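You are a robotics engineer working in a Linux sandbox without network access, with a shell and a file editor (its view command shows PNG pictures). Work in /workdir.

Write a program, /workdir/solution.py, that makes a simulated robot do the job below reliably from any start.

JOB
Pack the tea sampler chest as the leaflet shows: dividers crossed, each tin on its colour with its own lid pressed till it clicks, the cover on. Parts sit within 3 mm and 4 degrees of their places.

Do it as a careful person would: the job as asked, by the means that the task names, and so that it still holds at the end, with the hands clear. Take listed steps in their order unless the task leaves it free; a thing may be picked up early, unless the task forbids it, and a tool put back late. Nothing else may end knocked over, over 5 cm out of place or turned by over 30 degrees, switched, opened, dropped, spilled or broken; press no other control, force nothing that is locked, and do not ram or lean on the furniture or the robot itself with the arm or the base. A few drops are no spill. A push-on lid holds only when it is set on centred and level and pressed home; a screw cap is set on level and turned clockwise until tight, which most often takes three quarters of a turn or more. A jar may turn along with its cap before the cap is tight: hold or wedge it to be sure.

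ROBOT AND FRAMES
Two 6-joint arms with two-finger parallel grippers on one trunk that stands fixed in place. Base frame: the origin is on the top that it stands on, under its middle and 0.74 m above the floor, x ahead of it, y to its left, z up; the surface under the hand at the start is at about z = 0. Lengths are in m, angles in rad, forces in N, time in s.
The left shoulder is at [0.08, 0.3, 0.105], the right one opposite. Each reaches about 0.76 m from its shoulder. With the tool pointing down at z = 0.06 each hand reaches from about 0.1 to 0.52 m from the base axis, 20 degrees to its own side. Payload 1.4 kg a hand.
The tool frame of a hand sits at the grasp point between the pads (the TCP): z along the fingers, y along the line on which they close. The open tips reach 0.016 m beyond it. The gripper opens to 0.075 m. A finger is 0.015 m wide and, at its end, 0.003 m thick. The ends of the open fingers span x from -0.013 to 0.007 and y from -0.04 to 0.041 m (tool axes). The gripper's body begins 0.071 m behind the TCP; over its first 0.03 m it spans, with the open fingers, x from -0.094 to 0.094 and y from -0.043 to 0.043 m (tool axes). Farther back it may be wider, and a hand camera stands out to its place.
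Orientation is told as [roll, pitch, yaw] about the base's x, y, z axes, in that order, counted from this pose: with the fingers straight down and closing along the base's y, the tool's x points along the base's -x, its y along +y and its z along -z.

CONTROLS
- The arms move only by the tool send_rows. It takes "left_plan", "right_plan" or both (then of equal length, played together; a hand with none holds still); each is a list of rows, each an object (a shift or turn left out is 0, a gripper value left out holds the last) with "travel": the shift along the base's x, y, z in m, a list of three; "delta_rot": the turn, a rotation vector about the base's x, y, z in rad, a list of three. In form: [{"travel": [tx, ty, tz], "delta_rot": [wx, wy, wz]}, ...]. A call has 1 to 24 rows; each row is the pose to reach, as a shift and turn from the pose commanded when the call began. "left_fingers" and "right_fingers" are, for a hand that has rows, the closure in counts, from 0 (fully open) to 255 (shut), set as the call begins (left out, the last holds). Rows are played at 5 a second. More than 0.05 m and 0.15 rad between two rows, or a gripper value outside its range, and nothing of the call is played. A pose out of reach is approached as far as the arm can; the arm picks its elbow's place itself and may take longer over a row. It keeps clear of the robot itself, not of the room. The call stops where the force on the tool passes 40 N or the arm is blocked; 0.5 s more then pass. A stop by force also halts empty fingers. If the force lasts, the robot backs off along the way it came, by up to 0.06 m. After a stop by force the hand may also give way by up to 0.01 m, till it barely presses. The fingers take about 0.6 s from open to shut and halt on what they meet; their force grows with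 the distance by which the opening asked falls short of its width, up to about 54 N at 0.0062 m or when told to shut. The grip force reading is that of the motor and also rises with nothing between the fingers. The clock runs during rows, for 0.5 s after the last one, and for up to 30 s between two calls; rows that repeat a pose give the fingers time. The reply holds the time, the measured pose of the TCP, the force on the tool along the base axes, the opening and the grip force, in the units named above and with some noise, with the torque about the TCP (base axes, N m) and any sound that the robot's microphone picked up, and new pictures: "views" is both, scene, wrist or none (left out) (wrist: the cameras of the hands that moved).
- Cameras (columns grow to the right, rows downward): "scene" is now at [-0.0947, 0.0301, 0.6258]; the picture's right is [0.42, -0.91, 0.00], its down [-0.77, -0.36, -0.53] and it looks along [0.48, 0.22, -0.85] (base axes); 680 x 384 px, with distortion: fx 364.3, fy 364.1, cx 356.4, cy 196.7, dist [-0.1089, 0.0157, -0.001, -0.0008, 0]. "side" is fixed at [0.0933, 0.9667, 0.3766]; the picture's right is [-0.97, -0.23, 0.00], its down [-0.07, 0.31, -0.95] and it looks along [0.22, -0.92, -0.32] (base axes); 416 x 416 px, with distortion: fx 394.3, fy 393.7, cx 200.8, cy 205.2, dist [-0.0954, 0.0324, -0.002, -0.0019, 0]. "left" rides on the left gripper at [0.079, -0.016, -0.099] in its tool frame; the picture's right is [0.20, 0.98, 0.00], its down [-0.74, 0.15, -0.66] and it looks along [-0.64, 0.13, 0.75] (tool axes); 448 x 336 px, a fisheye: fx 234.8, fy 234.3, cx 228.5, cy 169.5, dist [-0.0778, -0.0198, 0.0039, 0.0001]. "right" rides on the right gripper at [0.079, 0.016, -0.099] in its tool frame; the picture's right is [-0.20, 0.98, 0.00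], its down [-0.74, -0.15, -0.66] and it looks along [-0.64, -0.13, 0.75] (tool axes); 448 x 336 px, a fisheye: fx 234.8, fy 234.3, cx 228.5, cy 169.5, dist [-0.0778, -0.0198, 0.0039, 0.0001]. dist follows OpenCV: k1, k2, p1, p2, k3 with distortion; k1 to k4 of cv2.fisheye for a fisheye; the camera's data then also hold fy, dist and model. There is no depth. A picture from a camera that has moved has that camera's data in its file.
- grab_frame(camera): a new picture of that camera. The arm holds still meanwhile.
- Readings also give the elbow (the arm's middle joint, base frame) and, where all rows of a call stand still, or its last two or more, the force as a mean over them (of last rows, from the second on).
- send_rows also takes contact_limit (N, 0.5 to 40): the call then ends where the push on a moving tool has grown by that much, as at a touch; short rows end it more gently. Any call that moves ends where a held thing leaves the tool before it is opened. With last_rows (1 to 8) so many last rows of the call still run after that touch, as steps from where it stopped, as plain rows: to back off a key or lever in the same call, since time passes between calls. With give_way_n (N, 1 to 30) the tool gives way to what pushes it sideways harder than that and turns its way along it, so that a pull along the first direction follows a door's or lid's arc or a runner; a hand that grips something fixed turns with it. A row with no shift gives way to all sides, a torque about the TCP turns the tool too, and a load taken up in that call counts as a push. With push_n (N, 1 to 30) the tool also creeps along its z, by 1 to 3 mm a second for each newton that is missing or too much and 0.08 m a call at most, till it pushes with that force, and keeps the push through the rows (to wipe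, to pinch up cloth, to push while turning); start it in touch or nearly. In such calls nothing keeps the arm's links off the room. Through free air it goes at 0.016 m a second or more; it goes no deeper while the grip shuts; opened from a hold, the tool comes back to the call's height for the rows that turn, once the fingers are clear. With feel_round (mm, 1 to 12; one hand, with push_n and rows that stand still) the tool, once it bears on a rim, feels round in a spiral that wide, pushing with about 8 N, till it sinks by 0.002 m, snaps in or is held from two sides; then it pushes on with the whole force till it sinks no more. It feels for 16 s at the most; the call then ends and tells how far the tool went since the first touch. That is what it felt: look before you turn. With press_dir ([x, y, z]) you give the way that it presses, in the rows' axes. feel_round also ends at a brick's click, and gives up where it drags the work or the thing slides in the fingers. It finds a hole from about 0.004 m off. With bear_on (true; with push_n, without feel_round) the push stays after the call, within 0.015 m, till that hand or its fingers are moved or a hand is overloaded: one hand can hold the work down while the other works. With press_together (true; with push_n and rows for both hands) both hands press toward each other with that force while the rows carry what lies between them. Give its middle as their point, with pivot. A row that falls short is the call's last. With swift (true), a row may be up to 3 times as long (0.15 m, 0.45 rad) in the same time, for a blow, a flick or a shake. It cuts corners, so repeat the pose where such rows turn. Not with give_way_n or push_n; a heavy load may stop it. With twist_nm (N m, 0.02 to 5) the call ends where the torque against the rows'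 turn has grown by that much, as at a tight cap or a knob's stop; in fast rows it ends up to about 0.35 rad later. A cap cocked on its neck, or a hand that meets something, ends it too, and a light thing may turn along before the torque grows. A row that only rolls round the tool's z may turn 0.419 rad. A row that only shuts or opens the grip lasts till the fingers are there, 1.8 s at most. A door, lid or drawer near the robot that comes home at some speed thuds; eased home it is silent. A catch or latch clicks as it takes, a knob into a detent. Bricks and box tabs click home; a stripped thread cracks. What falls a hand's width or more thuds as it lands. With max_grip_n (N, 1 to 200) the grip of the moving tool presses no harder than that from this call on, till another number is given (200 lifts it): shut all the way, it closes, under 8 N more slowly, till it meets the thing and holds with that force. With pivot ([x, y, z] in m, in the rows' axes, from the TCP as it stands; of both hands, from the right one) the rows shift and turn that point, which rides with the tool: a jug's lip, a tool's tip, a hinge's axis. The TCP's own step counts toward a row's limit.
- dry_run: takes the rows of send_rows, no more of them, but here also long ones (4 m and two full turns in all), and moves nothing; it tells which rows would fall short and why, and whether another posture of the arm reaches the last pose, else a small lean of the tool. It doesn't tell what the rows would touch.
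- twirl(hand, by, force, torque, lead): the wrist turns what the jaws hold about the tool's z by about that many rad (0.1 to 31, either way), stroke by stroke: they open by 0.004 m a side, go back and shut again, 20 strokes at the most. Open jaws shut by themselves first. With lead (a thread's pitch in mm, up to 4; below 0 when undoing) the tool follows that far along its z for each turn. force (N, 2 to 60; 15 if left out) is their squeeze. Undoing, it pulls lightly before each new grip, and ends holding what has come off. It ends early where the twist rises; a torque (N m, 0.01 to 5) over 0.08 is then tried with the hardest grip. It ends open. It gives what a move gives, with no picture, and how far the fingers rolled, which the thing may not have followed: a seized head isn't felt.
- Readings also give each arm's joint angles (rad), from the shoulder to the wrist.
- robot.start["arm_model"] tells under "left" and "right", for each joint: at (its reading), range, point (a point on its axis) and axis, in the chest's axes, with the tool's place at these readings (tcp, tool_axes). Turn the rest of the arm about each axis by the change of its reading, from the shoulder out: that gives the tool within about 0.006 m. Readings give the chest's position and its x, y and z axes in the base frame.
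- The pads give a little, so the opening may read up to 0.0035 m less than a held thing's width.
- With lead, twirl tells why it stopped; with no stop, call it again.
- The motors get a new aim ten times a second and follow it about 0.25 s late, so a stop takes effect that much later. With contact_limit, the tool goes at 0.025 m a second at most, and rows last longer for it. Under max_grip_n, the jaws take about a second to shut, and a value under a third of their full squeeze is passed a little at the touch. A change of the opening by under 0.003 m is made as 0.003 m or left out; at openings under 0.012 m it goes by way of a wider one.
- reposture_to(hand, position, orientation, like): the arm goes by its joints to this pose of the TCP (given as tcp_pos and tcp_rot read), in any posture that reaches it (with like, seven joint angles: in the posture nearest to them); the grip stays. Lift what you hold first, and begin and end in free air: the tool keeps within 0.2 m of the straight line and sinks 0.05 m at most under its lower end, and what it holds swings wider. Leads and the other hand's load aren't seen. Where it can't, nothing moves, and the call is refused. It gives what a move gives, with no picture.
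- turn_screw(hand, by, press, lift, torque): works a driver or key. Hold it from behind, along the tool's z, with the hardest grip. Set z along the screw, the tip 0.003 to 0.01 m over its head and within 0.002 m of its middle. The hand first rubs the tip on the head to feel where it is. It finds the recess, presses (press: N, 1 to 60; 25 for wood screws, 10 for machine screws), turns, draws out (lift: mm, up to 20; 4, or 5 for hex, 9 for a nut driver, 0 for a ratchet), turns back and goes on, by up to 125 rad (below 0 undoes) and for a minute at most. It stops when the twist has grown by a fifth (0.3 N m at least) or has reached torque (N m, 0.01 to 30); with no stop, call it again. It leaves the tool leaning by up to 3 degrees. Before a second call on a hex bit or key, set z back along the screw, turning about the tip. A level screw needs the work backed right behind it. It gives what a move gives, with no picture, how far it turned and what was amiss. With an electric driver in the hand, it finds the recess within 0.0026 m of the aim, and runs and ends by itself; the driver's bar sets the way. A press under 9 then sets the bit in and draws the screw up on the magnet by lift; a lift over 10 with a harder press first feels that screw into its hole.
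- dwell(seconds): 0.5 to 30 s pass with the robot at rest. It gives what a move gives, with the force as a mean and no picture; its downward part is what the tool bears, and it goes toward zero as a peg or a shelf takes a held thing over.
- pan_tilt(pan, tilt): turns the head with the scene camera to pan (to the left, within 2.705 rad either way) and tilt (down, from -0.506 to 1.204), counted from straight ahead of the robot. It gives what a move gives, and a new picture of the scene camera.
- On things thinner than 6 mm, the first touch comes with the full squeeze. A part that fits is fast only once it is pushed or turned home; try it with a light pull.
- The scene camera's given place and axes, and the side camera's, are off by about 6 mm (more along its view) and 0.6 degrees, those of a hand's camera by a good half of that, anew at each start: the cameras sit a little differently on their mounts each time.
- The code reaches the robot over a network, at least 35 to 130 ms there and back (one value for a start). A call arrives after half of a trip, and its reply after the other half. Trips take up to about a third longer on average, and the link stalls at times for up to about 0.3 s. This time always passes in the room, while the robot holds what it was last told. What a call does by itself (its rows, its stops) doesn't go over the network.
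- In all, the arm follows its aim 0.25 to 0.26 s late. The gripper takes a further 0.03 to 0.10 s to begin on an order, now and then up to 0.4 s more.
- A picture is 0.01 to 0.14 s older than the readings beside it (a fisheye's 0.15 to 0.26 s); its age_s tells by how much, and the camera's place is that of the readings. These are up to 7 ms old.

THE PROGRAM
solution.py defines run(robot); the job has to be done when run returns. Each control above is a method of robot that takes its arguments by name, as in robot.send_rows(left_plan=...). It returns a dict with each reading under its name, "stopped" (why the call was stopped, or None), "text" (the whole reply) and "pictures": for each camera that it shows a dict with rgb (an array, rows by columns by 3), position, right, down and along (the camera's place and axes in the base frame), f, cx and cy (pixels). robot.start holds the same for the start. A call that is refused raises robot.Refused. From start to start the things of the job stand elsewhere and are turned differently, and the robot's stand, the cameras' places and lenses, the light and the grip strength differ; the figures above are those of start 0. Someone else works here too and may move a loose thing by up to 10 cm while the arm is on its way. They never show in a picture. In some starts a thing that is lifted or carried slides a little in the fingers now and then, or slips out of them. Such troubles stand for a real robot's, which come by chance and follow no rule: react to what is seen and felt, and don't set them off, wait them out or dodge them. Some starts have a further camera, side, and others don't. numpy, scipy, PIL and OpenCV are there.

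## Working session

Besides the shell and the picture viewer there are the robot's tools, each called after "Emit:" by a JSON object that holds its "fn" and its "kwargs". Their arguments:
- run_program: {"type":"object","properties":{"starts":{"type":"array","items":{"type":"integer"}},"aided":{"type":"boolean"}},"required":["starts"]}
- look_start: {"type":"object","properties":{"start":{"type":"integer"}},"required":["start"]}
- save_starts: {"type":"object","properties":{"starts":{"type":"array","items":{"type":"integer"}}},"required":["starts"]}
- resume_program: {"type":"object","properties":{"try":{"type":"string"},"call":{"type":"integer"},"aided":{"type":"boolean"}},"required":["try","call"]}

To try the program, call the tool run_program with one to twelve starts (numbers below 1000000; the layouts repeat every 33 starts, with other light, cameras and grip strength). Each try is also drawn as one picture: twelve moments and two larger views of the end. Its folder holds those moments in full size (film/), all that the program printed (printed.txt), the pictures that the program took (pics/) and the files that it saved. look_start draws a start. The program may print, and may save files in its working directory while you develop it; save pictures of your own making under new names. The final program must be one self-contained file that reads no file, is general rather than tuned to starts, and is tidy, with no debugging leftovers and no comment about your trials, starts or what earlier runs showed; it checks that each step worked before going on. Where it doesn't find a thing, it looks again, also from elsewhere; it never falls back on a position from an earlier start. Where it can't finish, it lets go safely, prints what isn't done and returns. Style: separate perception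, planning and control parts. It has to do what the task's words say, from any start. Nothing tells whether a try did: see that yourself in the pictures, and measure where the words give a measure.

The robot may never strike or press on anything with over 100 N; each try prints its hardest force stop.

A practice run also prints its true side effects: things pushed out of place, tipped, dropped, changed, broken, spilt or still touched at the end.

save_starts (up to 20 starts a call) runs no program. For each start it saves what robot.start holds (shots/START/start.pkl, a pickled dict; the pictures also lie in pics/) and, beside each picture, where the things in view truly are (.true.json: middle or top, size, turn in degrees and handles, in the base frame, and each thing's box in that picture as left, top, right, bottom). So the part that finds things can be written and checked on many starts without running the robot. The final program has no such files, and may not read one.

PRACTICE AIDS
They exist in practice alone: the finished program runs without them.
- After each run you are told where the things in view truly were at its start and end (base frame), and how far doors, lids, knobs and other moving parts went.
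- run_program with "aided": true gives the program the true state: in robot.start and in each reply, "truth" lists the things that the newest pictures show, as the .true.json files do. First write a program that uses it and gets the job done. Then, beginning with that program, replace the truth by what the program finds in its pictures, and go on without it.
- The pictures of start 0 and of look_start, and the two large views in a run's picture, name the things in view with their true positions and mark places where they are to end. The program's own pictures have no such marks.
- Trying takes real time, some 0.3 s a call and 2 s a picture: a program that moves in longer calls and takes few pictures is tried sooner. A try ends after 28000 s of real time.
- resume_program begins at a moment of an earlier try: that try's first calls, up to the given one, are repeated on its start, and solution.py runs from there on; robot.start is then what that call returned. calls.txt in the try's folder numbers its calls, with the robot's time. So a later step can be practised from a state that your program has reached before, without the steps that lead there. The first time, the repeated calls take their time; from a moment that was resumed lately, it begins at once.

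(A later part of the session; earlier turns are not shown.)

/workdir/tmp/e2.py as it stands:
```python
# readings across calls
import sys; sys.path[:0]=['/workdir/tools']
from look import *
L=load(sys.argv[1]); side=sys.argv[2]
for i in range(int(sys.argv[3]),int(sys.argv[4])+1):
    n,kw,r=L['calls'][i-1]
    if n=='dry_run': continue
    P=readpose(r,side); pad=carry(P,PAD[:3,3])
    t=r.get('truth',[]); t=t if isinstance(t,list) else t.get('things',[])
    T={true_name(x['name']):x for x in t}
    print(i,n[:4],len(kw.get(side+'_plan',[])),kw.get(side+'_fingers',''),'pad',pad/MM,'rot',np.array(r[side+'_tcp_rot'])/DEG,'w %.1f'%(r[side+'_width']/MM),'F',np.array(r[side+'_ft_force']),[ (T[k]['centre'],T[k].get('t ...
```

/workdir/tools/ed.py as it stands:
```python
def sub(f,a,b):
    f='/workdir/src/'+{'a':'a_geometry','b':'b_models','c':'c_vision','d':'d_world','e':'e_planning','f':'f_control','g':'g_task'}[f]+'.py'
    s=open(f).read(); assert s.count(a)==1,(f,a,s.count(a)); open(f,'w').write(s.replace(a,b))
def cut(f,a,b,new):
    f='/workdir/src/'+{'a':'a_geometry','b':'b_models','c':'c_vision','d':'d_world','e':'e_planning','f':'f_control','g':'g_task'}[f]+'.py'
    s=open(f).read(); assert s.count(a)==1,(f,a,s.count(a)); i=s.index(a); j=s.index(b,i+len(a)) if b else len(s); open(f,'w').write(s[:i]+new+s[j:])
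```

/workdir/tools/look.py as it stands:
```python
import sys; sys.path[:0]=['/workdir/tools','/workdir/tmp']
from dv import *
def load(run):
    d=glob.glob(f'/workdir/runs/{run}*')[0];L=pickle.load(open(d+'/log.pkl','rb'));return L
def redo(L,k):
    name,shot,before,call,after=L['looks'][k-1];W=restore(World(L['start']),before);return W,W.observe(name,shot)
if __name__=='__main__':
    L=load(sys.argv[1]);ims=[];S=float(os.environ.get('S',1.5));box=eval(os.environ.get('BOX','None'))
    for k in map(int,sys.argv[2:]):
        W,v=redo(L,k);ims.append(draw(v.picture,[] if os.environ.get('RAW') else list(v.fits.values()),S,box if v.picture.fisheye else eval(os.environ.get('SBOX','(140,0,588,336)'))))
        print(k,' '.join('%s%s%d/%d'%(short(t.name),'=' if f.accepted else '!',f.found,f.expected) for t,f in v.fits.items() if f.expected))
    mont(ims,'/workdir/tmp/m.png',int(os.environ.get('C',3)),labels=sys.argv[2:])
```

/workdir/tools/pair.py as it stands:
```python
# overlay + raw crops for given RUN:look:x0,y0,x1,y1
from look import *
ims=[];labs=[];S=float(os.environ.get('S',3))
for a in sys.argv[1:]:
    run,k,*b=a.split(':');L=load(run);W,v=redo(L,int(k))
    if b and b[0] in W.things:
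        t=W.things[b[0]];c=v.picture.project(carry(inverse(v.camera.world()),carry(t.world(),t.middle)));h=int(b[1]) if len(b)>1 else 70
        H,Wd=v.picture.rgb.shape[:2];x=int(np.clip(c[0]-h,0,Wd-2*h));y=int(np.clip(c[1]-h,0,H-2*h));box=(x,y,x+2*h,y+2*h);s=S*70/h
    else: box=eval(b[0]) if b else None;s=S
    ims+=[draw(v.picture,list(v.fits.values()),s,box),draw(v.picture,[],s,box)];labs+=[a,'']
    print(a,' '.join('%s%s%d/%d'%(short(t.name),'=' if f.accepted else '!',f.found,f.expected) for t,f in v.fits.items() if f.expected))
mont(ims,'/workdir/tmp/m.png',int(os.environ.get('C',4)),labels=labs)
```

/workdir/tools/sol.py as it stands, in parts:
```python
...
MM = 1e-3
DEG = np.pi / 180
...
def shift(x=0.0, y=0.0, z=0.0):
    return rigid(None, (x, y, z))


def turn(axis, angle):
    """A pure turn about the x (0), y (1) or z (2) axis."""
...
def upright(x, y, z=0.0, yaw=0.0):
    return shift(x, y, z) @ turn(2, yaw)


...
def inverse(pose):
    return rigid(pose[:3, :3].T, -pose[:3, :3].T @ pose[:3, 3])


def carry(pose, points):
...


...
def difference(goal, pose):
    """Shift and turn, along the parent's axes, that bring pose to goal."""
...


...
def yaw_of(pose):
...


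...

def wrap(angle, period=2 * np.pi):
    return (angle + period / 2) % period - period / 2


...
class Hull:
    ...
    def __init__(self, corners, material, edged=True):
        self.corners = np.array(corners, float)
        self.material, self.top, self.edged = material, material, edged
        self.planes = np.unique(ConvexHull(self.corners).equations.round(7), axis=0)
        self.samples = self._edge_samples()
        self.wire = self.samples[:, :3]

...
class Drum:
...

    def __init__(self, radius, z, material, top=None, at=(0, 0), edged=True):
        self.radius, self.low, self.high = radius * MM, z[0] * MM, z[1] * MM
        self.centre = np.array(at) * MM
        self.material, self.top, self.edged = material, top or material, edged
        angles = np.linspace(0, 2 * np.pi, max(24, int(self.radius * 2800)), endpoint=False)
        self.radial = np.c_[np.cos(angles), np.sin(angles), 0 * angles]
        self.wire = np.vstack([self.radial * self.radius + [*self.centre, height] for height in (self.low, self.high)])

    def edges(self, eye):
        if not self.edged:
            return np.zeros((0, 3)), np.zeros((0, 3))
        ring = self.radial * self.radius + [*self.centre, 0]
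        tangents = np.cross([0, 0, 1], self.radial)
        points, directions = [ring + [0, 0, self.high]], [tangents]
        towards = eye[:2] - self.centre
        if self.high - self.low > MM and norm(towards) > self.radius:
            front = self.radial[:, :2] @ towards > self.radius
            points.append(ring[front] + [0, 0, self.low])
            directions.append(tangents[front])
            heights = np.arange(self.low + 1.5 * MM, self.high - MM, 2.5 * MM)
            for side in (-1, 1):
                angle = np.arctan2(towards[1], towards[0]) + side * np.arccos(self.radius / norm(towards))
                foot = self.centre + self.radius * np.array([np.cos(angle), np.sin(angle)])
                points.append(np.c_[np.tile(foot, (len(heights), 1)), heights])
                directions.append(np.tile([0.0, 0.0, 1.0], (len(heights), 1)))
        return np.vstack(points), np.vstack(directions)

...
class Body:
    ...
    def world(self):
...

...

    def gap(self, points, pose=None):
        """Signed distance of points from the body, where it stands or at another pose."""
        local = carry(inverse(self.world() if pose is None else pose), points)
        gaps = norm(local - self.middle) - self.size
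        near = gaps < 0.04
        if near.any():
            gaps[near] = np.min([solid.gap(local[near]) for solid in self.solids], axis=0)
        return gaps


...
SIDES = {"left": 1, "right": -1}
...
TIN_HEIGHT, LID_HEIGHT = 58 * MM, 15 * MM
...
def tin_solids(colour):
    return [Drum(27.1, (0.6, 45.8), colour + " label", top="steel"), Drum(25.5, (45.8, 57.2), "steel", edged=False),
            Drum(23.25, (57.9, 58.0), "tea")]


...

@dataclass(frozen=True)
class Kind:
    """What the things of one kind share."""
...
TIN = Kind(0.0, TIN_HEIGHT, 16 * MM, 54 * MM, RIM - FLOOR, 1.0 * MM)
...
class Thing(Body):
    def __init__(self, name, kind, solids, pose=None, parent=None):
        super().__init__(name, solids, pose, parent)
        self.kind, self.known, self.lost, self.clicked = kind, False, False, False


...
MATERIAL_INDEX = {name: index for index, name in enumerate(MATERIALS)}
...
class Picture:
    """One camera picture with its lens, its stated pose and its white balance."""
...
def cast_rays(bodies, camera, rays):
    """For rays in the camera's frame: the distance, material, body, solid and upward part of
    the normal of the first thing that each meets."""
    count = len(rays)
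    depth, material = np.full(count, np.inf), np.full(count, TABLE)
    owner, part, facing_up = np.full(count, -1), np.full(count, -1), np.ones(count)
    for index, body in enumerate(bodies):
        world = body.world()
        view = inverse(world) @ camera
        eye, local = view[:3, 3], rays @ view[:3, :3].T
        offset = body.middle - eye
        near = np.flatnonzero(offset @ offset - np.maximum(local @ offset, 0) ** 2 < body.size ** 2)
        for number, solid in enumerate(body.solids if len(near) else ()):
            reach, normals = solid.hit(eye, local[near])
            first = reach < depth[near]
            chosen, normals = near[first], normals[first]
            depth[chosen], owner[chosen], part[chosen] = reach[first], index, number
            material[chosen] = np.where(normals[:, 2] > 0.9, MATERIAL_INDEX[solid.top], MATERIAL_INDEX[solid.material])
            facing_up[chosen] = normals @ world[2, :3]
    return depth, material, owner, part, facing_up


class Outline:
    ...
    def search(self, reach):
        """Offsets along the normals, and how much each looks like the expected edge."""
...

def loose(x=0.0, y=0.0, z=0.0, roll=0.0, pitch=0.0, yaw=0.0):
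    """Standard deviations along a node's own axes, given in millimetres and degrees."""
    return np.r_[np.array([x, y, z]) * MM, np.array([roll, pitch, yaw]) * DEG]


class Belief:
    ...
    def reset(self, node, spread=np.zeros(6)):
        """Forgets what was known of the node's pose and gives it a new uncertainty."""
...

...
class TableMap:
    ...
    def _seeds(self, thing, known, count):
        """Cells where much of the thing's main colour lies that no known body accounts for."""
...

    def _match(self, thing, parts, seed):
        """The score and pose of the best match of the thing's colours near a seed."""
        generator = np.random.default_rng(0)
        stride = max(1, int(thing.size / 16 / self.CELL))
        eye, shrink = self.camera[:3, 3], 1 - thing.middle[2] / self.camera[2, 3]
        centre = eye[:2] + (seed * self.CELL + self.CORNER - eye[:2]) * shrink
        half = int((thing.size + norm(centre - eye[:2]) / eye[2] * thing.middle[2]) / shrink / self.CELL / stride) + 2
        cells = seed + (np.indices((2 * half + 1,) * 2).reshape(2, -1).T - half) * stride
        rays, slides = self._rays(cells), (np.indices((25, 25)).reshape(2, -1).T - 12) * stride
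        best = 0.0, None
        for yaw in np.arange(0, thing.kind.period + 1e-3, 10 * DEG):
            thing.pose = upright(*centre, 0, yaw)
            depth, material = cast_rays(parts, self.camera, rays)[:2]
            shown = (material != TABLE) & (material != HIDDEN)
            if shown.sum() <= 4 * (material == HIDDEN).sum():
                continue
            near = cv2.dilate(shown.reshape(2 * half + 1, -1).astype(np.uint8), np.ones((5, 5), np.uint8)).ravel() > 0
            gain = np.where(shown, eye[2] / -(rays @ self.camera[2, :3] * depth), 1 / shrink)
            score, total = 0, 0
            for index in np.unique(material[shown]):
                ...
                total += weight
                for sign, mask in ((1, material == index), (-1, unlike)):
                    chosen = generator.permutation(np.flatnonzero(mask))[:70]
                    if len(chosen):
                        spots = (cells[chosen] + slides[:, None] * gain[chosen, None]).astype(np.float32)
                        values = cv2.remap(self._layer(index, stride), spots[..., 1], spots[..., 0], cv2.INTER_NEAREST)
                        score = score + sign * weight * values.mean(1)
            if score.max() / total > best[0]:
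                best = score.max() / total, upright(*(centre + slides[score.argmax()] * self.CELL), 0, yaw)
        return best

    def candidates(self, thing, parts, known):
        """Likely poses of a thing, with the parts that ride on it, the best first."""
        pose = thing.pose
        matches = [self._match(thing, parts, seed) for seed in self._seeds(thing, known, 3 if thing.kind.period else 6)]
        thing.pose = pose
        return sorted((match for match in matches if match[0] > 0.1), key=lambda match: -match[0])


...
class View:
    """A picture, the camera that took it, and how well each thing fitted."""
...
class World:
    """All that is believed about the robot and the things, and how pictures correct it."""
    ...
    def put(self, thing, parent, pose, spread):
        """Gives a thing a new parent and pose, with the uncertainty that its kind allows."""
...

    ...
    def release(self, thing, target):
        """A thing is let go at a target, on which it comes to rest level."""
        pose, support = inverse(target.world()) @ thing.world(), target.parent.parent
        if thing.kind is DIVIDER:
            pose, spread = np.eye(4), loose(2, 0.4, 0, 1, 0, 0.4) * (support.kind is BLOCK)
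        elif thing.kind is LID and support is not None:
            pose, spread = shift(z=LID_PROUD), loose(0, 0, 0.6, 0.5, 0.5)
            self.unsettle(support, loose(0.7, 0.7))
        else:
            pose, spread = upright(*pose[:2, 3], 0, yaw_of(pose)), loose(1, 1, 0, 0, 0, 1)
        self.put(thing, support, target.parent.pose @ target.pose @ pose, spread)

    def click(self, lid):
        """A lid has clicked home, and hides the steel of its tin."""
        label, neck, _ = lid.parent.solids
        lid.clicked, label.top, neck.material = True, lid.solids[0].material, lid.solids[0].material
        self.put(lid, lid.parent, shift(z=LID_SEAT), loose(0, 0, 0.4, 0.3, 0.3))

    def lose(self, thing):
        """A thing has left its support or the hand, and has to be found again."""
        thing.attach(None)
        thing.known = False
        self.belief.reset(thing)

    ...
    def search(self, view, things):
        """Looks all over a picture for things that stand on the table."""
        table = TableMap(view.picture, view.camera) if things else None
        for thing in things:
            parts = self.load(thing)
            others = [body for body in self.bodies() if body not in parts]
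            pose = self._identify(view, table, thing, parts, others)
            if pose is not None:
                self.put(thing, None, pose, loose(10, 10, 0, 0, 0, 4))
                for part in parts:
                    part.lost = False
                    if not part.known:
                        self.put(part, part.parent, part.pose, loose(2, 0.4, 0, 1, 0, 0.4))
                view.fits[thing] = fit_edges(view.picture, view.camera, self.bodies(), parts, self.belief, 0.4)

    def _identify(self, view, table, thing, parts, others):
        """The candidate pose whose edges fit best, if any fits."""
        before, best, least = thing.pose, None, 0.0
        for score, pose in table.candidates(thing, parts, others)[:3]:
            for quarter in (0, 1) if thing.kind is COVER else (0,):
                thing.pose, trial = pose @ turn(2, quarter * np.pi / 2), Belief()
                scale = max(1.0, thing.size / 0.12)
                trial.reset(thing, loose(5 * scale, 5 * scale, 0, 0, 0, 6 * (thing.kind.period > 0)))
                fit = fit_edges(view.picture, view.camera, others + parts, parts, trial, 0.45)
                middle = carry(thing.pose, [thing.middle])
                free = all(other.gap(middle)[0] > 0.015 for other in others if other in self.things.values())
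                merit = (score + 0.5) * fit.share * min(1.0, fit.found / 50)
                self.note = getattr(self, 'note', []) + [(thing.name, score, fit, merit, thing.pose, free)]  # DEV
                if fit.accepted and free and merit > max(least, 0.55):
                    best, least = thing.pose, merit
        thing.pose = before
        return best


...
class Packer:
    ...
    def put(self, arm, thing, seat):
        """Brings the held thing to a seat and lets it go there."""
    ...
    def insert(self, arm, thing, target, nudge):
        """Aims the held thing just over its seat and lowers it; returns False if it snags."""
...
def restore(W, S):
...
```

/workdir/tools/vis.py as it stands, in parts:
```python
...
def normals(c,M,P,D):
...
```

```bash
cd /workdir && python3 tmp/e2.py 025_start35 right 12 18 "dark divider" | cut -c1-150;  python3 tmp/e2.py 025_start37 right 14 20 "dark divider"| cut -c1-150; python3 tmp/e2.py 023_start42 right 35 50 "pale divider"| cut -c1-150; grep -B6 SETBACK runs/023_start42/notes.txt | cut -c1-150; grep "^\[\(5[0-9]\|6[0-4]\)/" runs/025_start48/notes.txt | cut -c1-170
```

```text
12 send 1  pad [191.94 201.3   50.92] rot [  1.09 -28.02  67.04] w 25.6 F [ 0.   1.2 -0.9] [([0.196, 0.234, 0.025], 0)]
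13 send 4  pad [187.21 204.    32.97] rot [  0.92 -28.59  67.21] w 25.6 F [0.6 1.  0.3] [([0.196, 0.234, 0.025], 0)]
14 send 1  pad [187.7  203.69  31.16] rot [  0.92 -28.53  67.21] w 25.6 F [ 0.1 -0.2  0.3] [([0.196, 0.234, 0.025], 0)]
15 send 4  pad [188.02 204.65  29.09] rot [  0.97 -28.82  67.09] w 25.6 F [0.2 1.1 0.7] [([0.196, 0.234, 0.025], 0)]
16 send 4 255 pad [187.79 204.3   27.96] rot [  1.03 -28.53  67.09] w 14.8 F [-0.3 -2.5 -0.1] [([0.196, 0.234, 0.025], 0)]
17 send 3 170 pad [187.98 204.29  27.96] rot [  1.09 -28.48  66.98] w 24.8 F [-0.1 -0.5  0.4] [([0.196, 0.234, 0.025], 0)]
18 send 8  pad [188.26 203.25  85.74] rot [  1.03 -28.3   67.21] w 24.8 F [-0.6 -0.9 -1. ] [([0.196, 0.234, 0.025], 0)]
14 send 1  pad [168.19 249.68  38.31] rot [  5.39 -41.48  88.41] w 24.9 F [-0.4 -0.2  0.7] [([0.171, 0.279, 0.025], 0)]
15 send 4  pad [164.44 247.87  28.63] rot [  0.8  -40.39  91.39] w 24.9 F [0.6 0.4 0.5] [([0.171, 0.279, 0.025], 0)]
16 send 4  pad [165.38 250.13  29.63] rot [  0.57 -41.2   91.5 ] w 24.9 F [-0.1 -2.2  0.1] [([0.171, 0.279, 0.025], 0)]
17 send 4  pad [167.28 249.78  33.77] rot [  0.63 -41.48  91.39] w 24.9 F [-0.4  0.9  0.1] [([0.171, 0.279, 0.025], 0)]
18 send 4 255 pad [166.8  249.78  33.77] rot [  0.52 -41.48  91.39] w 14.8 F [ 0.  -0.1 -0.3] [([0.17, 0.279, 0.025], 1)]
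19 send 3 170 pad [166.59 250.18  33.77] rot [  0.52 -41.48  91.5 ] w 24.9 F [ 0.  -0.9 -0.2] [([0.17, 0.279, 0.025], 0)]
20 send 8  pad [166.6  249.44  97.51] rot [  0.4  -41.77  91.56] w 24.9 F [ 0.6 -0.1 -1. ] [([0.17, 0.279, 0.025], 0)]
35 send 0  pad [ 220.73 -301.39  166.24] rot [ -0.4  -31.57   0.  ] w 74.9 F [0.3 0.8 0.8] [([0.261, 0.232, 0.025], 0)]
37 send 0  pad [ 220.63 -301.29  166.04] rot [ -0.4  -31.57   0.  ] w 74.9 F [ 0.3 -0.1 -0.2] [([0.261, 0.232, 0.025], 0)]
38 send 0  pad [ 220.6  -301.39  166.03] rot [ -0.4  -31.46   0.  ] w 74.9 F [-0.3  0.1  0.2] [([0.261, 0.232, 0.025], 0)]
40 send 24 170 pad [292.7  157.02 108.79] rot [  0.8  -30.02  60.5 ] w 25.0 F [-1.7 -1.5 -1.3] [([0.261, 0.232, 0.025], 0)]
41 send 5 170 pad [261.22 204.85 104.27] rot [  0.57 -29.79  65.49] w 25.0 F [-0.9 -2.8 -0.7] [([0.261, 0.232, 0.025], 0)]
42 send 1  pad [263.24 204.66 104.18] rot [  0.57 -29.91  65.37] w 25.0 F [-0.7 -0.5 -0.3] [([0.261, 0.232, 0.025], 0)]
44 send 4  pad [254.52 197.8   46.83] rot [  1.38 -28.13  65.32] w 25.0 F [0.7 1.6 0.3] [([0.261, 0.232, 0.025], 0)]
45 send 1  pad [256.34 196.99  46.83] rot [  1.32 -28.13  65.2 ] w 25.0 F [0.3 2.  0.1] [([0.261, 0.232, 0.025], 0)]
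46 send 4  pad [254.42 199.34  29.15] rot [  1.43 -28.3   65.37] w 25.0 F [-0.2  1.5  1. ] [([0.261, 0.232, 0.025], 0)]
47 send 1  pad [255.73 197.18  26.03] rot [  1.32 -28.07  65.32] w 25.0 F [0.6 1.9 0. ] [([0.261, 0.232, 0.025], 0)]
48 send 4  pad [253.1  198.69  24.83] rot [  1.38 -28.07  65.6 ] w 25.0 F [0.6 0.1 0. ] [([0.261, 0.232, 0.025], 0)]
49 send 4 255 pad [254.28 197.93  23.2 ] rot [  1.38 -27.79  65.49] w 14.7 F [-0.4 -1.7  1. ] [([0.262, 0.232, 0.025], 1)]
50 send 3 170 pad [254.39 197.83  23.1 ] rot [  1.38 -27.79  65.37] w 25.0 F [-1.6 -0.7  1.2] [([0.261, 0.232, 0.025], 0)]
[45/15]       truth che [11.5 -2.7 -0. ] yaw -1 tilt 0/0
[47/16]       look right che=30/30 cov=314/385 blo=90/116 pd=37/41 bt=50/56
[47/16]       truth che [11.4 -2.8 -0. ] yaw -1 tilt 0/0
[47/16]     home 0 [-0.7  1.6 -1.5]
[48/16]     home 1 [ 0.1  0.8 -0.3]
[48/16]   grip miss [ 0.1  0.8 -0.3 -0.1  0.1 -0.2]
[50/16] SETBACK The pale divider the fingers did not close on it
[50/19]     home 1 [0.4 1.1 1.6]
[51/19]     home 2 [0.6 1.4 2.5]
[52/19]     home 3 [0.9 1.8 1. ]
[53/19]     home 4 [-1.7 -1.6 -2.4]
[54/19]     home 5 [-1.1 -0.8 -0.9]
[55/19]     home 6 [0.1 0.7 2.5]
[56/19]     home 7 [-0.3  0.2 -0.2]
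[57/20]       look right che=424/443 dd=10/20 cov=64/67 pd=30/49 blo=103/121 bt=102/124 rl=61/63
[57/20]       truth dd [ 0.1 -1.3 -5.4] yaw 0 tilt 0/8
[57/20]   aim [ 0.3 -0.2 37.2] [ 0.2  0.2 37.1  0.2 -0.2  0. ]
[58/20]   lower 26 [-0.4 -0.4 26.7  0.1 -0.2  0. ]
[59/20]   lower -3 [ 0.3  0.5 12.2  0.5 -0.5  0. ]
[61/21]       look scene lea=65/69 che=390/434 cov=556/635 blo=129/144 pd=80/97 bt=96/111 yt=107/115 rt=110/112 gl=81/89 bl=51/54 yl=25/25
[61/22]       look right che=437/460 dd=11/20 cov=67/73 pd=29/46 blo=103/121 bt=100/124 rl=64/66
[61/22]       truth dd [-0.5 -1.1 -1.1] yaw 0 tilt 5/7
[63/23]       look right che=450/466 dd=12/19 cov=61/87 pd=23/43 blo=106/127 bt=106/132 rl=84/86
[63/23]       truth dd [ 0.1 -0.3  0.1] yaw 1 tilt 1/2
[63/23]     home 0 [-1.  -1.4 -9.6]
[64/23]     home 1 [ 0.1  0.1 -0.7]
```

```bash
cd /workdir && grep "^\[\([0-9]\|[1-4][0-9]\)/" runs/025_start48/notes.txt | grep -v home | cut -c1-170; cd tools; S=2.2 C=4 python3 pair.py 025_start48:17 025_start48:20 025_start48:19 025_start48:22
```

```text
[0/1]       look scene 
[5/2]       look scene lea=101/103 che=583/615 cov=549/635 dd=84/110 blo=98/126 pd=93/97 bt=94/111 yt=107/115 rt=111/123 gt=118/128 gl=80/89 bl=82/92 yl=89/94 rl=86/94
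[5/2]   survey []
[5/2] dark divider right 30 4.0 seat
[9/3]       look scene lea=51/54 che=67/97 dd=53/62 blo=53/82 bt=96/111 yt=97/102 gt=52/54
[9/4]       look right che=96/102 dd=55/75 blo=116/138 cov=377/547 pd=50/55
[12/5]       look right che=67/86 dd=41/65 bt=21/25 blo=53/61 pd=26/32 cov=373/538
[14/6]       look right che=41/47 bt=30/35 dd=27/48 pd=14/18 cov=343/519
[14/6]   grip miss [-0.7  0.2 -0.1  0.2 -0.   0.2]
[17/7]       look right che=153/163 dd=32/34 cov=401/580 blo=136/154 pd=51/56 bt=11/12
[17/7]       truth dd [-0.  -0.9  1.8] yaw 0 tilt 0/0
[20/8]       look scene lea=57/64 che=464/493 cov=549/633 blo=132/143 pd=88/97 bt=91/111 yt=104/115 rt=116/121 gt=51/54 gl=86/89 bl=77/84 yl=59/62 rl=23/24
[20/9]       look right che=394/439 dd=16/21 cov=170/219 pd=25/43 blo=107/122 bt=114/134 rl=54/56
[20/9]       truth dd [ 0.4  0.1 -0.6] yaw 0 tilt 3/1
[23/10]       look right che=409/440 dd!9/20 cov=94/110 pd=28/56 blo=103/118 bt=103/126 rl=54/55
[23/10]       truth dd [-0.4 -0.3 -1.1] yaw 0 tilt 0/2
[31/11]       look right che=394/434 dd=10/20 cov=89/103 pd=30/58 blo=104/121 bt=103/126 rl=52/52
[31/11]       truth dd [ 0.4 -0.1 -0.8] yaw 0 tilt 0/2
[31/11]   aim [ 0.6 -0.3 37.2] [ 0.4 -0.1 37.7 -0.   0.2  0. ]
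[32/11]   lower 26 [ 1.   0.7 29.   0.1  0.1  0. ]
[33/11]   lower -3 [-1.   0.5 13.   1.   0.1  0.2]
[35/12]       look scene lea=64/68 che=396/432 cov=557/635 blo=129/144 pd=79/97 bt=98/111 yt=108/115 rt=104/108 gl=79/90 bl=85/92 yl=61/64
[35/13]       look right che=410/435 dd!8/20 cov=101/119 pd=32/56 blo=104/119 bt=105/126 rl=51/53
[35/13]       truth dd [-0.3 -0.6 -6.2] yaw 0 tilt 1/10
[37/14]       look right che=403/436 dd=9/19 cov=99/120 pd=28/53 blo=102/120 bt=101/126 rl=50/51
[37/14]       truth dd [ 0.  -0.8 -4.5] yaw 0 tilt 2/9
[39/15]       look right che=406/437 dd!9/22 cov=78/85 pd=26/54 blo=106/121 bt=102/126 rl=56/58
[39/15]       truth dd [-0.2 -0.5 -4.4] yaw -0 tilt 0/7
[39/15]   aim [-0.3 -0.2 37.6] [-0.2 -0.5 36.1 -0.1  0.  -0.1]
[40/15]   lower 26 [ 0.4  0.2 27.9  0.  -0.1 -0.1]
[41/15]   lower -3 [ 0.5  4.4 10.4  1.2 -0.2  0.2]
[43/16]       look scene lea=63/68 che=372/428 cov=563/635 blo=131/145 pd=83/97 bt=98/111 yt=106/115 rt=104/109 gl=83/90 bl=76/80 yl=40/42
[43/17]       look right che=410/439 dd!8/17 cov=91/106 pd=30/53 blo=103/119 bt=97/126 rl=52/53
[43/17]       truth dd [-0.1 -1.5 -8.4] yaw -0 tilt 1/13
[45/18]       look right che=427/455 dd=9/19 cov=98/112 pd=31/49 blo=108/122 bt=102/124 rl=53/55
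[45/18]       truth dd [ 0.1 -0.9 -5.8] yaw 0 tilt 3/12
[49/19]       look right che=411/444 dd=9/19 cov=69/74 pd=30/50 blo=106/121 bt=101/126 rl=60/60
[49/19]       truth dd [-0.6 -0.8 -5.1] yaw -0 tilt 1/10
[49/19]   aim [ 0.2  0.5 37. ] [ 0.4  1.1 38.4  1.3  0.  -0. ]
025_start48:17 che=410/439 dd!8/17 cov=91/106 pd=30/53 blo=103/119 bt=97/126 rl=52/53
025_start48:20 che=424/443 dd=10/20 cov=64/67 pd=30/49 blo=103/121 bt=102/124 rl=61/63
025_start48:19 che=411/444 dd=9/19 cov=69/74 pd=30/50 blo=106/121 bt=101/126 rl=60/60
025_start48:22 che=437/460 dd=11/20 cov=67/73 pd=29/46 blo=103/121 bt=100/124 rl=64/66
```

View /workdir/tmp/m.png

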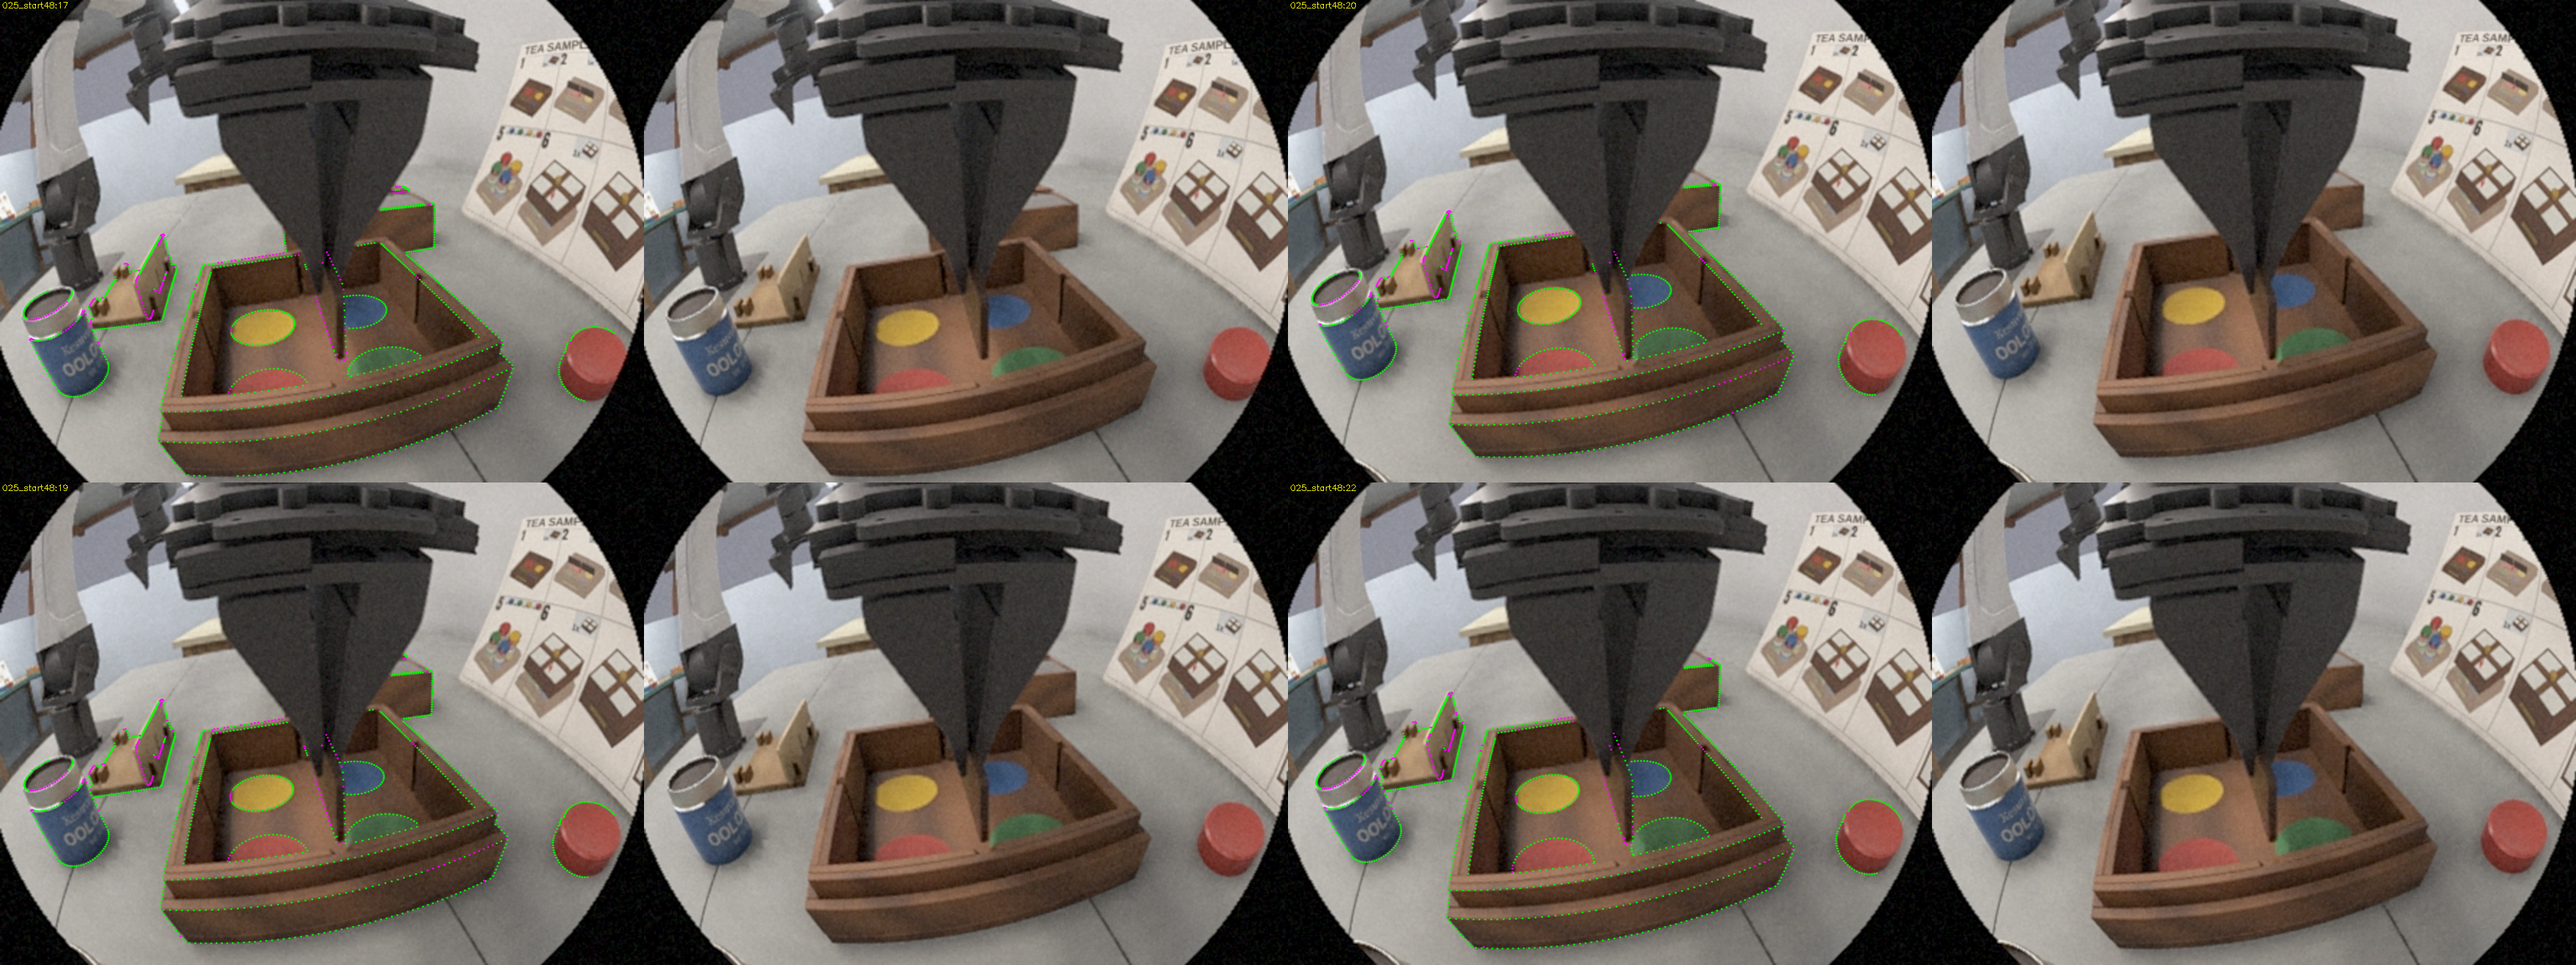

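```bash
cd /workdir && cat > tmp/s1.py <<'E'
import glob,re,sys
for f in sorted(sum((glob.glob('/workdir/runs/%s*/notes.txt'%r) for r in sys.argv[1:]),[])):
    out=[];cur=None
    for l in open(f):
        m=re.match(r'\[\d+/\d+\] ((?:\w+ )?\w+) (left|right) (\d+) ([\d.]+) (\w+)',l)
        if m: cur=[''.join(w[0] for w in m[1].split())+m[2][0].upper()+m[3]+('>' if m[5]=='spot' else ''),0,'']; out.append(cur)
        if cur and re.search(r'\]   lower (26|2|4|5) ',l) and not (cur[0][1]=='t' and ' lower 4 ' in l): cur[1]+=1
        if cur and 'SETBACK' in l: cur[2]+='!'
    print(f.split('/')[-2][4:],' '.join(c[0]+('*%d'%c[1] if c[1]>1 else '')+c[2] for c in out))
E
python3 tmp/s1.py 022 023 025
```

```text
start16 ddR20 pdR20 rtR10 ytR10 gtL10 btR30 rlR20 ylR20 glR10 blR10 btL30 cL20
start17 ddL5*4! ddL5 pdL10 rtL10 ytL20 gtL20 btR20 rlR30 ylL30 glR20 blL10 cL20
start22 ddL5 pdL20 rtR30 ytL20 gtL10 btL10 rlL10!!!!!!!
start24 ddL10 pdL20 rtL10 ytL10 gtL10 btL20 btL20 rlL20 ylL20 glL20 blL20 cL20
start25 ddL10 pdR20 rtR20 ytR10 gtR10 btR20 rlR20 rtR10 ylR20! ylR20 glR20 blR5 cL20
start26 ddR10 pdR20 rtR10 ytR10 gtR20 gtR10 btR10 rlR10 ylR20 rtR10 glR20 blR20 cR30
start28 ddL10 pdL10 rtL10 ytL10 gtR20 btR20 rlL10 ylL40! ylL40! ylL40! ylL40! ylL40! ylL40! ylL40! ylL40!
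start29 ddR20 pdR20*2 rtR20 ytR20 gtR20 btL20 rlR20 ylR20*2 glR20 blR20 cL20
start31 ddL5*3! ddL5 pdL10*2 rtR30 rtL10 ytL10 gtL20 btL20 rlL30 ylL20 glR40 blL30 cL20
start32 ddL10*18! ddL10 pdL10 rtL30 ytL10 gtL20 btL10 rlL40 ylL10 glL20 blR20 cL20
start4 ddR30 pdL10 rtL20 ytR20 gtL10 btR20 rlL10 ylL20 glR20 blR20 cL20
start8 ddL10 pdL10 rtL10! rtL10! rtL10! rtL10! rtL10! rtL10! rtL10! rtL10!
start33 ddL10 pdL10 rtL10 ytL10 gtL40 btL20 rlL20 ylL30 glL10 blL30 cL20
start41 ddL10 pdL20 rtL10 ytL10!!!!!!!!!!
start42 ddL10 pdR30! pdL10 rtR10 ytR20 gtR20 gtR20 btL20 rlR20 ylR30 glR10 blR20 gtR10 cL20
start43 ddL10 pdL20 rtL10 ytL10 gtL30 btL20 rlL20 ylR40*2 glL10 blL20 cL20
start44 ddL10 pdL10 rtL20 ytL10 gtR10>!!!!!!!!!!
start47 ddL10 pdL10 rtL20 rtL20 ytL30 gtL10 btL10 rlL10 ylL30 glR30 blL30 cL20
start50 ddL0 pdL10 rtL10 ytL20 gtL20 btR20 rlR30 ylL30 glR20 blL10 cL20
start51 ddL10 pdL10 rtL10 ytL10 gtL20 btR20 rlR0> rlL10 ylR20 glR20 blL20 cL20
start55 ddL0 pdL20 rtR30 ytL20 gtL10 btL10 rlL10! rtR30 rtR30 ylL20 glL10! glR20*2 blL20 cL20
start61 ddL10 pdL10 rtL10 rtL10 ytL10 gtR20 btR20 rlL10 ylR5> ylL20 glL20 blL10 cL20
start64 ddL5 pdL10 rtR30 rtL10 ytL10 gtL20 btL20 rlL30 ylL20 rtL10 rtL10 glR40 rtL10 blL30 cL20
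start65 ddL10 pdL20 rtL30 ytL10 gtL20 btL10 rlL40 ylL10 glL20 blR20 cL20
start34 ddL20 pdL10 rtL10 ytR30 gtL10 btL30! btL30! btR20 rlL20 ylR20 glR30*2 blR20 cL20
start35 ddR30! ddL10 pdL10 rtR20 ytR20 gtL10 btL20 rlL20 ylR20 glR10 blR20 cL20
start36 ddR10 pdR20 rtR20 ytR10 gtR10 btR20 rlR20 ylR20 glR20 blR20 cR30
start37 ddR40! ddL5 pdL10 rtL20 ytR20 gtL10 btR20 rlL10 ylL20 glR20 blR20 cL20
start38 ddL10 pdL20 rtL20 ytL20 gtR20 btR20 rlR20 ylR20 glR10 blR5 cL20
start39 ddL10 pdL20 rtL10 ytR20 gtL20 btR20 rlL10 ylL10 glR30 blR20 cL20
start40 ddL5 pdL10 rtL45 rtR45 ytL5 gtR30!!!!!!!!!!
start45 ddL10 pdL10 rtR20 ytL10 gtR10 btR10 rlR20 ylR20 glR10 blR10 cL20
start46 ddL10 pdL20 rtL10 ytL20 gtL10 btR30!!!!!!!!!!
start48 ddR30*5 pdL10 rtL20 ytL10 gtR20 btL10 rlL20 ylR20 glR20 blR30 cL20
start74 ddL10 pdL20 rtL10 ytL10!!!!!!!!!!
start77 ddL10*2 pdL10 rtL20 ytL10 gtR10> gtL10 btL10 btL10 rlR40 ylR30 glL20 blL20 cL20
```

```bash
cd /workdir/tools && cat > ../tmp/x2.py <<'E'
import sys; sys.path.insert(0,'/workdir/tools')
from ed import *
# geometry
sub('a','self.material, self.top, self.edged = material, material, edged','self.material, self.ends, self.edged = material, material, edged')
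sub('a','def __init__(self, radius, z, material, top=None, at=(0, 0), edged=True):','def __init__(self, radius, z, material, ends=None, at=(0, 0), edged=True):')
sub('a','self.material, self.top, self.edged = material, top or material, edged','self.material, self.ends, self.edged = material, ends or material, edged')
sub('a','''        points, directions = [ring + [0, 0, self.high]], [tangents]
''','''        near, far = (self.high, self.low) if eye[2] > self.low else (self.low, self.high)
        points, directions = [ring + [0, 0, near]], [tangents]
''')
sub('a','points.append(ring[front] + [0, 0, self.low])','points.append(ring[front] + [0, 0, far])')
sub('a','''    def gap(self, points, pose=None):''','''    def lowest(self, pose=None):
        """The height of the body's lowest point, where it stands or at another pose."""
        return carry(self.world() if pose is None else pose, self.points)[:, 2].min()

    def gap(self, points, pose=None):''')
sub('a','''def wrap(''','''def on_its_side(pose):
    return abs(pose[2, 2]) < 0.7


def wrap(''')
# models
sub('b','top="steel"','ends="steel"')
sub('b','''@dataclass(frozen=True)
class Kind:''','''# How a tin that has fallen may come to rest: on its side, or upside down.
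LYING = shift(z=27 * MM) @ turn(1, np.pi / 2) @ shift(z=-TIN_HEIGHT / 2)
UPTURNED = shift(z=TIN_HEIGHT) @ turn(1, np.pi)


@dataclass(frozen=True)
class Kind:''')
sub('b','''        self.kind, self.known, self.lost, self.clicked = kind, False, False, False
''','''        self.kind = kind
        self.known = self.lost = self.fallen = self.clicked = False

    def postures(self):
        """The ways in which it may rest on the table, each with the turn after which it looks the same."""
        tumbles = [(LYING, 2 * np.pi), (UPTURNED, 0.0)] if self.fallen and self.kind is TIN else []
        return [(np.eye(4), self.kind.period)] + tumbles
''')
# vision
sub('c','''            material[chosen] = np.where(normals[:, 2] > 0.9, MATERIAL_INDEX[solid.top], MATERIAL_INDEX[solid.material])''',
'''            material[chosen] = np.where(abs(normals[:, 2]) > 0.9, MATERIAL_INDEX[solid.ends], MATERIAL_INDEX[solid.material])''')
sub('c','''def loose(''','''def on_top(spread, pose):
    """A spread along the axes of a level top, as it is along those of a thing that rests there."""
    return spread[[2, 1, 0, 5, 4, 3]] if on_its_side(pose) else spread


def loose(''')
sub('c','''    def _match(self, thing, parts, seed):
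        """The score and pose of the best match of the thing's colours near a seed."""''','''    def _match(self, thing, parts, seed, posture, period):
        """The score and pose of the best match of the thing's colours near a seed."""''')
sub('c','np.arange(0, thing.kind.period + 1e-3, 10 * DEG):\n            thing.pose = upright(*centre, 0, yaw)','np.arange(0, period + 1e-3, 10 * DEG):\n            thing.pose = upright(*centre, 0, yaw) @ posture')
sub('c','self.CELL), 0, yaw)\n','self.CELL), 0, yaw) @ posture\n')
sub('c','''        matches = [self._match(thing, parts, seed) for seed in self._seeds(thing, known, 3 if thing.kind.period else 6)]
''','''        seeds = self._seeds(thing, known, 3 if thing.kind.period else 6)
        matches = [self._match(thing, parts, seed, *posture) for seed in seeds for posture in thing.postures()]
''')
# world
sub('d','lid.clicked, label.top, neck.material','lid.clicked, label.ends, neck.material')
sub('d','self.put(thing, None, pose, loose(10, 10, 0, 0, 0, 4))','self.put(thing, None, pose, on_top(loose(10, 10, 0, 0, 0, 4), pose))')
sub('d','''                trial.reset(thing, loose(5 * scale, 5 * scale, 0, 0, 0, 6 * (thing.kind.period > 0)))''',
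'''                spread = on_top(loose(5 * scale, 5 * scale, 0, 0, 0, 6), pose)
                trial.reset(thing, spread * [1, 1, 1, 1, 1, thing.kind.period > 0])''')
sub('d','''        thing.known = False
''','''        thing.known, thing.fallen = False, True
''')
sub('d','''        pose, support = inverse(target.world()) @ thing.world(), target.parent.parent
''','''        support = target.parent.parent
''')
sub('d','''            pose, spread = upright(*pose[:2, 3], 0, yaw_of(pose)), loose(1, 1, 0, 0, 0, 1)
''','''            resting = shift(*difference(thing.world(), target.world())[:2]) @ target.world()
            pose, spread = inverse(target.world()) @ resting, on_top(loose(1, 1, 0, 0, 0, 1), resting)
''')
E
python3 ../tmp/x2.py; cat > ../tmp/t12.py <<'E'
import sys; sys.path[:0]=['/workdir/tools']
from look import *
for run,name,a,b in (('023_start44','green',50,62),('025_start40','green',0,0),('025_start46','blue',0,0)):
    L=load(run); slip=[i for i,c in enumerate(L['calls']) if 'left the tool' in c[2]['text']][0]
    ks=[k for k,l in enumerate(L['looks'],1) if l[3]>slip+1][:12]
    t=[x for c in L['calls'][slip:] for x in (c[2].get('truth') if isinstance(c[2].get('truth'),list) else (c[2].get('truth') or {}).get('things',[])) if name+' tea' in x['name']][-1]; print(run,t)
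    for k in ks:
        n,shot,bf,call,af=L['looks'][k-1]; W=restore(World(L['start']),af); th=W.things[name+' tin']; th.fallen=True
        v=View(Picture(shot),W.limbs[n].camera if n in SIDES else W.head_camera); t0=time.time(); W.search(v,[th]); dt=time.time()-t0
        def d(p): return '%s %s'%((carry(p,[0,0,.029])-t['centre'])[:2].round(3)*1000,'up' if p[2,2]>.7 else 'down' if p[2,2]<-.7 else 'az%.0f'%(np.arctan2(p[1,2],p[0,2])/DEG))
        print(k,n[:2],'%.1fs'%dt,d(th.pose) if th.known else '-','|',' ; '.join('%.2f %d/%d m%.2f %s'%(s,f.found,f.expected,m,d(p)) for _,s,f,m,p,fr in getattr(W,'note',[]) if m>.2))
E
python3 ../tmp/t12.py
```

```text
023_start44 {'name': 'green tea tin', 'centre': [0.25, -0.221, 0.027], 'size': [0.054, 0.054, 0.058], 'yaw': -165.0, 'tilt': 90, 'foot_top_z': [-0.003, 0.057]}
50 sc 0.7s [ 1. -1.] az-75 | 0.67 91/94 m1.14 [ 1. -1.] az-75 ; 0.65 90/94 m1.10 [ 1. -1.] az-76 ; 0.64 91/94 m1.10 [ 1. -1.] az-76
51 sc 0.8s [-1. -1.] az-76 | 0.68 91/96 m1.12 [-1. -1.] az-76 ; 0.68 92/96 m1.13 [-1. -1.] az-76 ; 0.67 93/96 m1.13 [-1. -1.] az-76
52 sc 0.7s [-0. -1.] az-75 | 0.65 91/94 m1.12 [-0. -1.] az-75 ; 0.64 88/94 m1.06 [-0. -1.] az-76 ; 0.64 91/94 m1.10 [-0. -1.] az-75
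53 le 0.1s - | 
54 sc 0.8s [-1. -1.] az-75 | 0.67 89/95 m1.10 [-0. -1.] az-75 ; 0.61 89/95 m1.04 [-0. -1.] az-76 ; 0.60 88/95 m1.02 [-0. -1.] az-75
55 ri 0.8s - | 
56 sc 0.8s [-0. -0.] az-74 | 0.54 38/83 m0.36 [-13. -13.] az-4 ; 0.52 36/83 m0.32 [-14.  -7.] az10 ; 0.52 56/76 m0.75 [ 0. -1.] az-77
57 ri 0.8s [-0. 10.] az106 | 0.63 81/89 m1.03 [-0. 10.] az106
58 sc 0.9s [ 0. -0.] az-75 | 0.67 94/96 m1.15 [ 0. -0.] az-75 ; 0.64 93/96 m1.11 [ 0. -0.] az-75 ; 0.62 94/96 m1.10 [ 0. -0.] az-75
59 le 0.9s - | 0.51 31/48 m0.40 [ 1. -1.] az-73 ; 0.50 32/49 m0.42 [ 1. -2.] az-73 ; 0.44 31/49 m0.37 [ 1. -3.] az-73
60 sc 0.7s [ 1. -0.] az-75 | 0.66 92/94 m1.14 [ 1. -0.] az-75 ; 0.64 92/94 m1.12 [ 1. -0.] az-75 ; 0.63 92/94 m1.11 [ 1. -0.] az-75
61 sc 0.7s [ 1. -0.] az-75 | 0.66 91/94 m1.12 [ 1. -0.] az-75 ; 0.64 91/94 m1.10 [ 1. -0.] az-75 ; 0.63 91/94 m1.10 [ 1. -0.] az-75
025_start40 {'name': 'green tea tin', 'centre': [0.383, -0.176, 0.027], 'size': [0.054, 0.054, 0.058], 'yaw': -169.0, 'tilt': 90, 'foot_top_z': [-0.006, 0.061]}
56 sc 0.7s [-1. -2.] az-80 | 0.65 91/96 m1.09 [-1. -2.] az-79 ; 0.65 92/96 m1.10 [-1. -2.] az-80 ; 0.63 92/96 m1.08 [-1. -2.] az-80
57 sc 0.7s - | 
58 sc 0.8s [-1. -2.] az-80 | 0.66 94/96 m1.13 [-1. -2.] az-80 ; 0.65 93/96 m1.11 [-1. -2.] az-80 ; 0.63 94/96 m1.11 [-1. -2.] az-80
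59 le 0.1s - | 
60 sc 0.8s [-1. -2.] az-80 | 0.66 91/98 m1.07 [-1. -2.] az-80 ; 0.65 92/98 m1.08 [-1. -2.] az-80 ; 0.62 91/98 m1.04 [-1. -2.] az-80
61 ri 0.7s [-1. -1.] az-79 | 0.41 42/47 m0.69 [-1. -2.] az-80
62 sc 0.5s - | 
63 ri 0.8s [-3.  9.] az101 | 0.65 85/98 m1.00 [-3.  9.] az101 ; 0.64 85/98 m0.99 [-3.  9.] az101 ; 0.62 85/98 m0.97 [-3.  9.] az101
64 sc 0.8s [-2. -0.] az-80 | 0.67 93/96 m1.13 [-2. -0.] az-80 ; 0.66 93/96 m1.13 [-2. -0.] az-80 ; 0.66 93/95 m1.13 [-2. -0.] az-81
65 le 0.8s [-0. -2.] az-77 | 0.58 36/46 m0.61 [-0. -2.] az-78 ; 0.57 31/47 m0.44 [ 0. -1.] az-74 ; 0.54 36/43 m0.63 [-1. -2.] az-78
66 sc 0.7s [-1. -0.] az-80 | 0.64 93/96 m1.11 [-1. -0.] az-80 ; 0.64 93/96 m1.11 [-2. -0.] az-80 ; 0.64 93/96 m1.11 [-1. -0.] az-80
67 sc 0.7s [-2. -1.] az-80 | 0.64 93/96 m1.10 [-2. -1.] az-80 ; 0.64 93/96 m1.10 [-2. -1.] az-80 ; 0.64 94/96 m1.11 [-2. -1.] az-80
025_start46 {'name': 'blue tea tin', 'centre': [0.485, -0.171, 0.027], 'size': [0.054, 0.054, 0.058], 'yaw': 13.0, 'tilt': 90, 'foot_top_z': [-0.01, 0.064]}
60 sc 0.9s [-1.  1.] az-75 | 0.63 95/96 m1.12 [-1.  1.] az-75 ; 0.63 93/96 m1.09 [-1.  0.] az-76 ; 0.62 93/96 m1.08 [-1.  0.] az-75
61 sc 0.1s - | 
62 sc 0.9s [1. 0.] az-76 | 0.64 94/96 m1.12 [1. 0.] az-76 ; 0.64 94/96 m1.12 [1. 0.] az-76 ; 0.63 94/96 m1.11 [1. 0.] az-76
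63 le 0.1s - | 
64 sc 1.1s [ 1. -0.] az-76 | 0.61 91/96 m1.05 [ 1. -0.] az-77 ; 0.60 91/96 m1.05 [ 1. -0.] az-77 ; 0.60 92/96 m1.06 [ 1. -0.] az-77
65 ri 0.0s - | 
66 sc 0.9s [1. 0.] az-76 | 0.64 94/96 m1.11 [1. 0.] az-76 ; 0.64 93/96 m1.10 [1. 0.] az-76 ; 0.63 93/96 m1.09 [1. 0.] az-76
67 ri 0.0s - | 
68 sc 0.7s [1. 0.] az-76 | 0.65 89/94 m1.09 [1. 0.] az-76 ; 0.65 89/94 m1.09 [1. 0.] az-76 ; 0.63 89/94 m1.07 [1. 0.] az-76
69 le 1.0s [ 3. -4.] az-78 | 0.59 65/77 m0.92 [ 2. -4.] az-78 ; 0.58 67/77 m0.94 [ 3. -4.] az-79 ; 0.57 63/77 m0.87 [ 3. -5.] az-80
70 sc 0.7s [1. 1.] az-76 | 0.64 92/96 m1.09 [1. 1.] az-76 ; 0.63 92/96 m1.08 [1. 1.] az-76 ; 0.62 92/96 m1.08 [1. 1.] az-76
71 sc 0.8s [0. 1.] az-76 | 0.64 92/96 m1.09 [1. 0.] az-76 ; 0.64 92/96 m1.09 [0. 1.] az-76 ; 0.64 92/96 m1.09 [0. 1.] az-76
```

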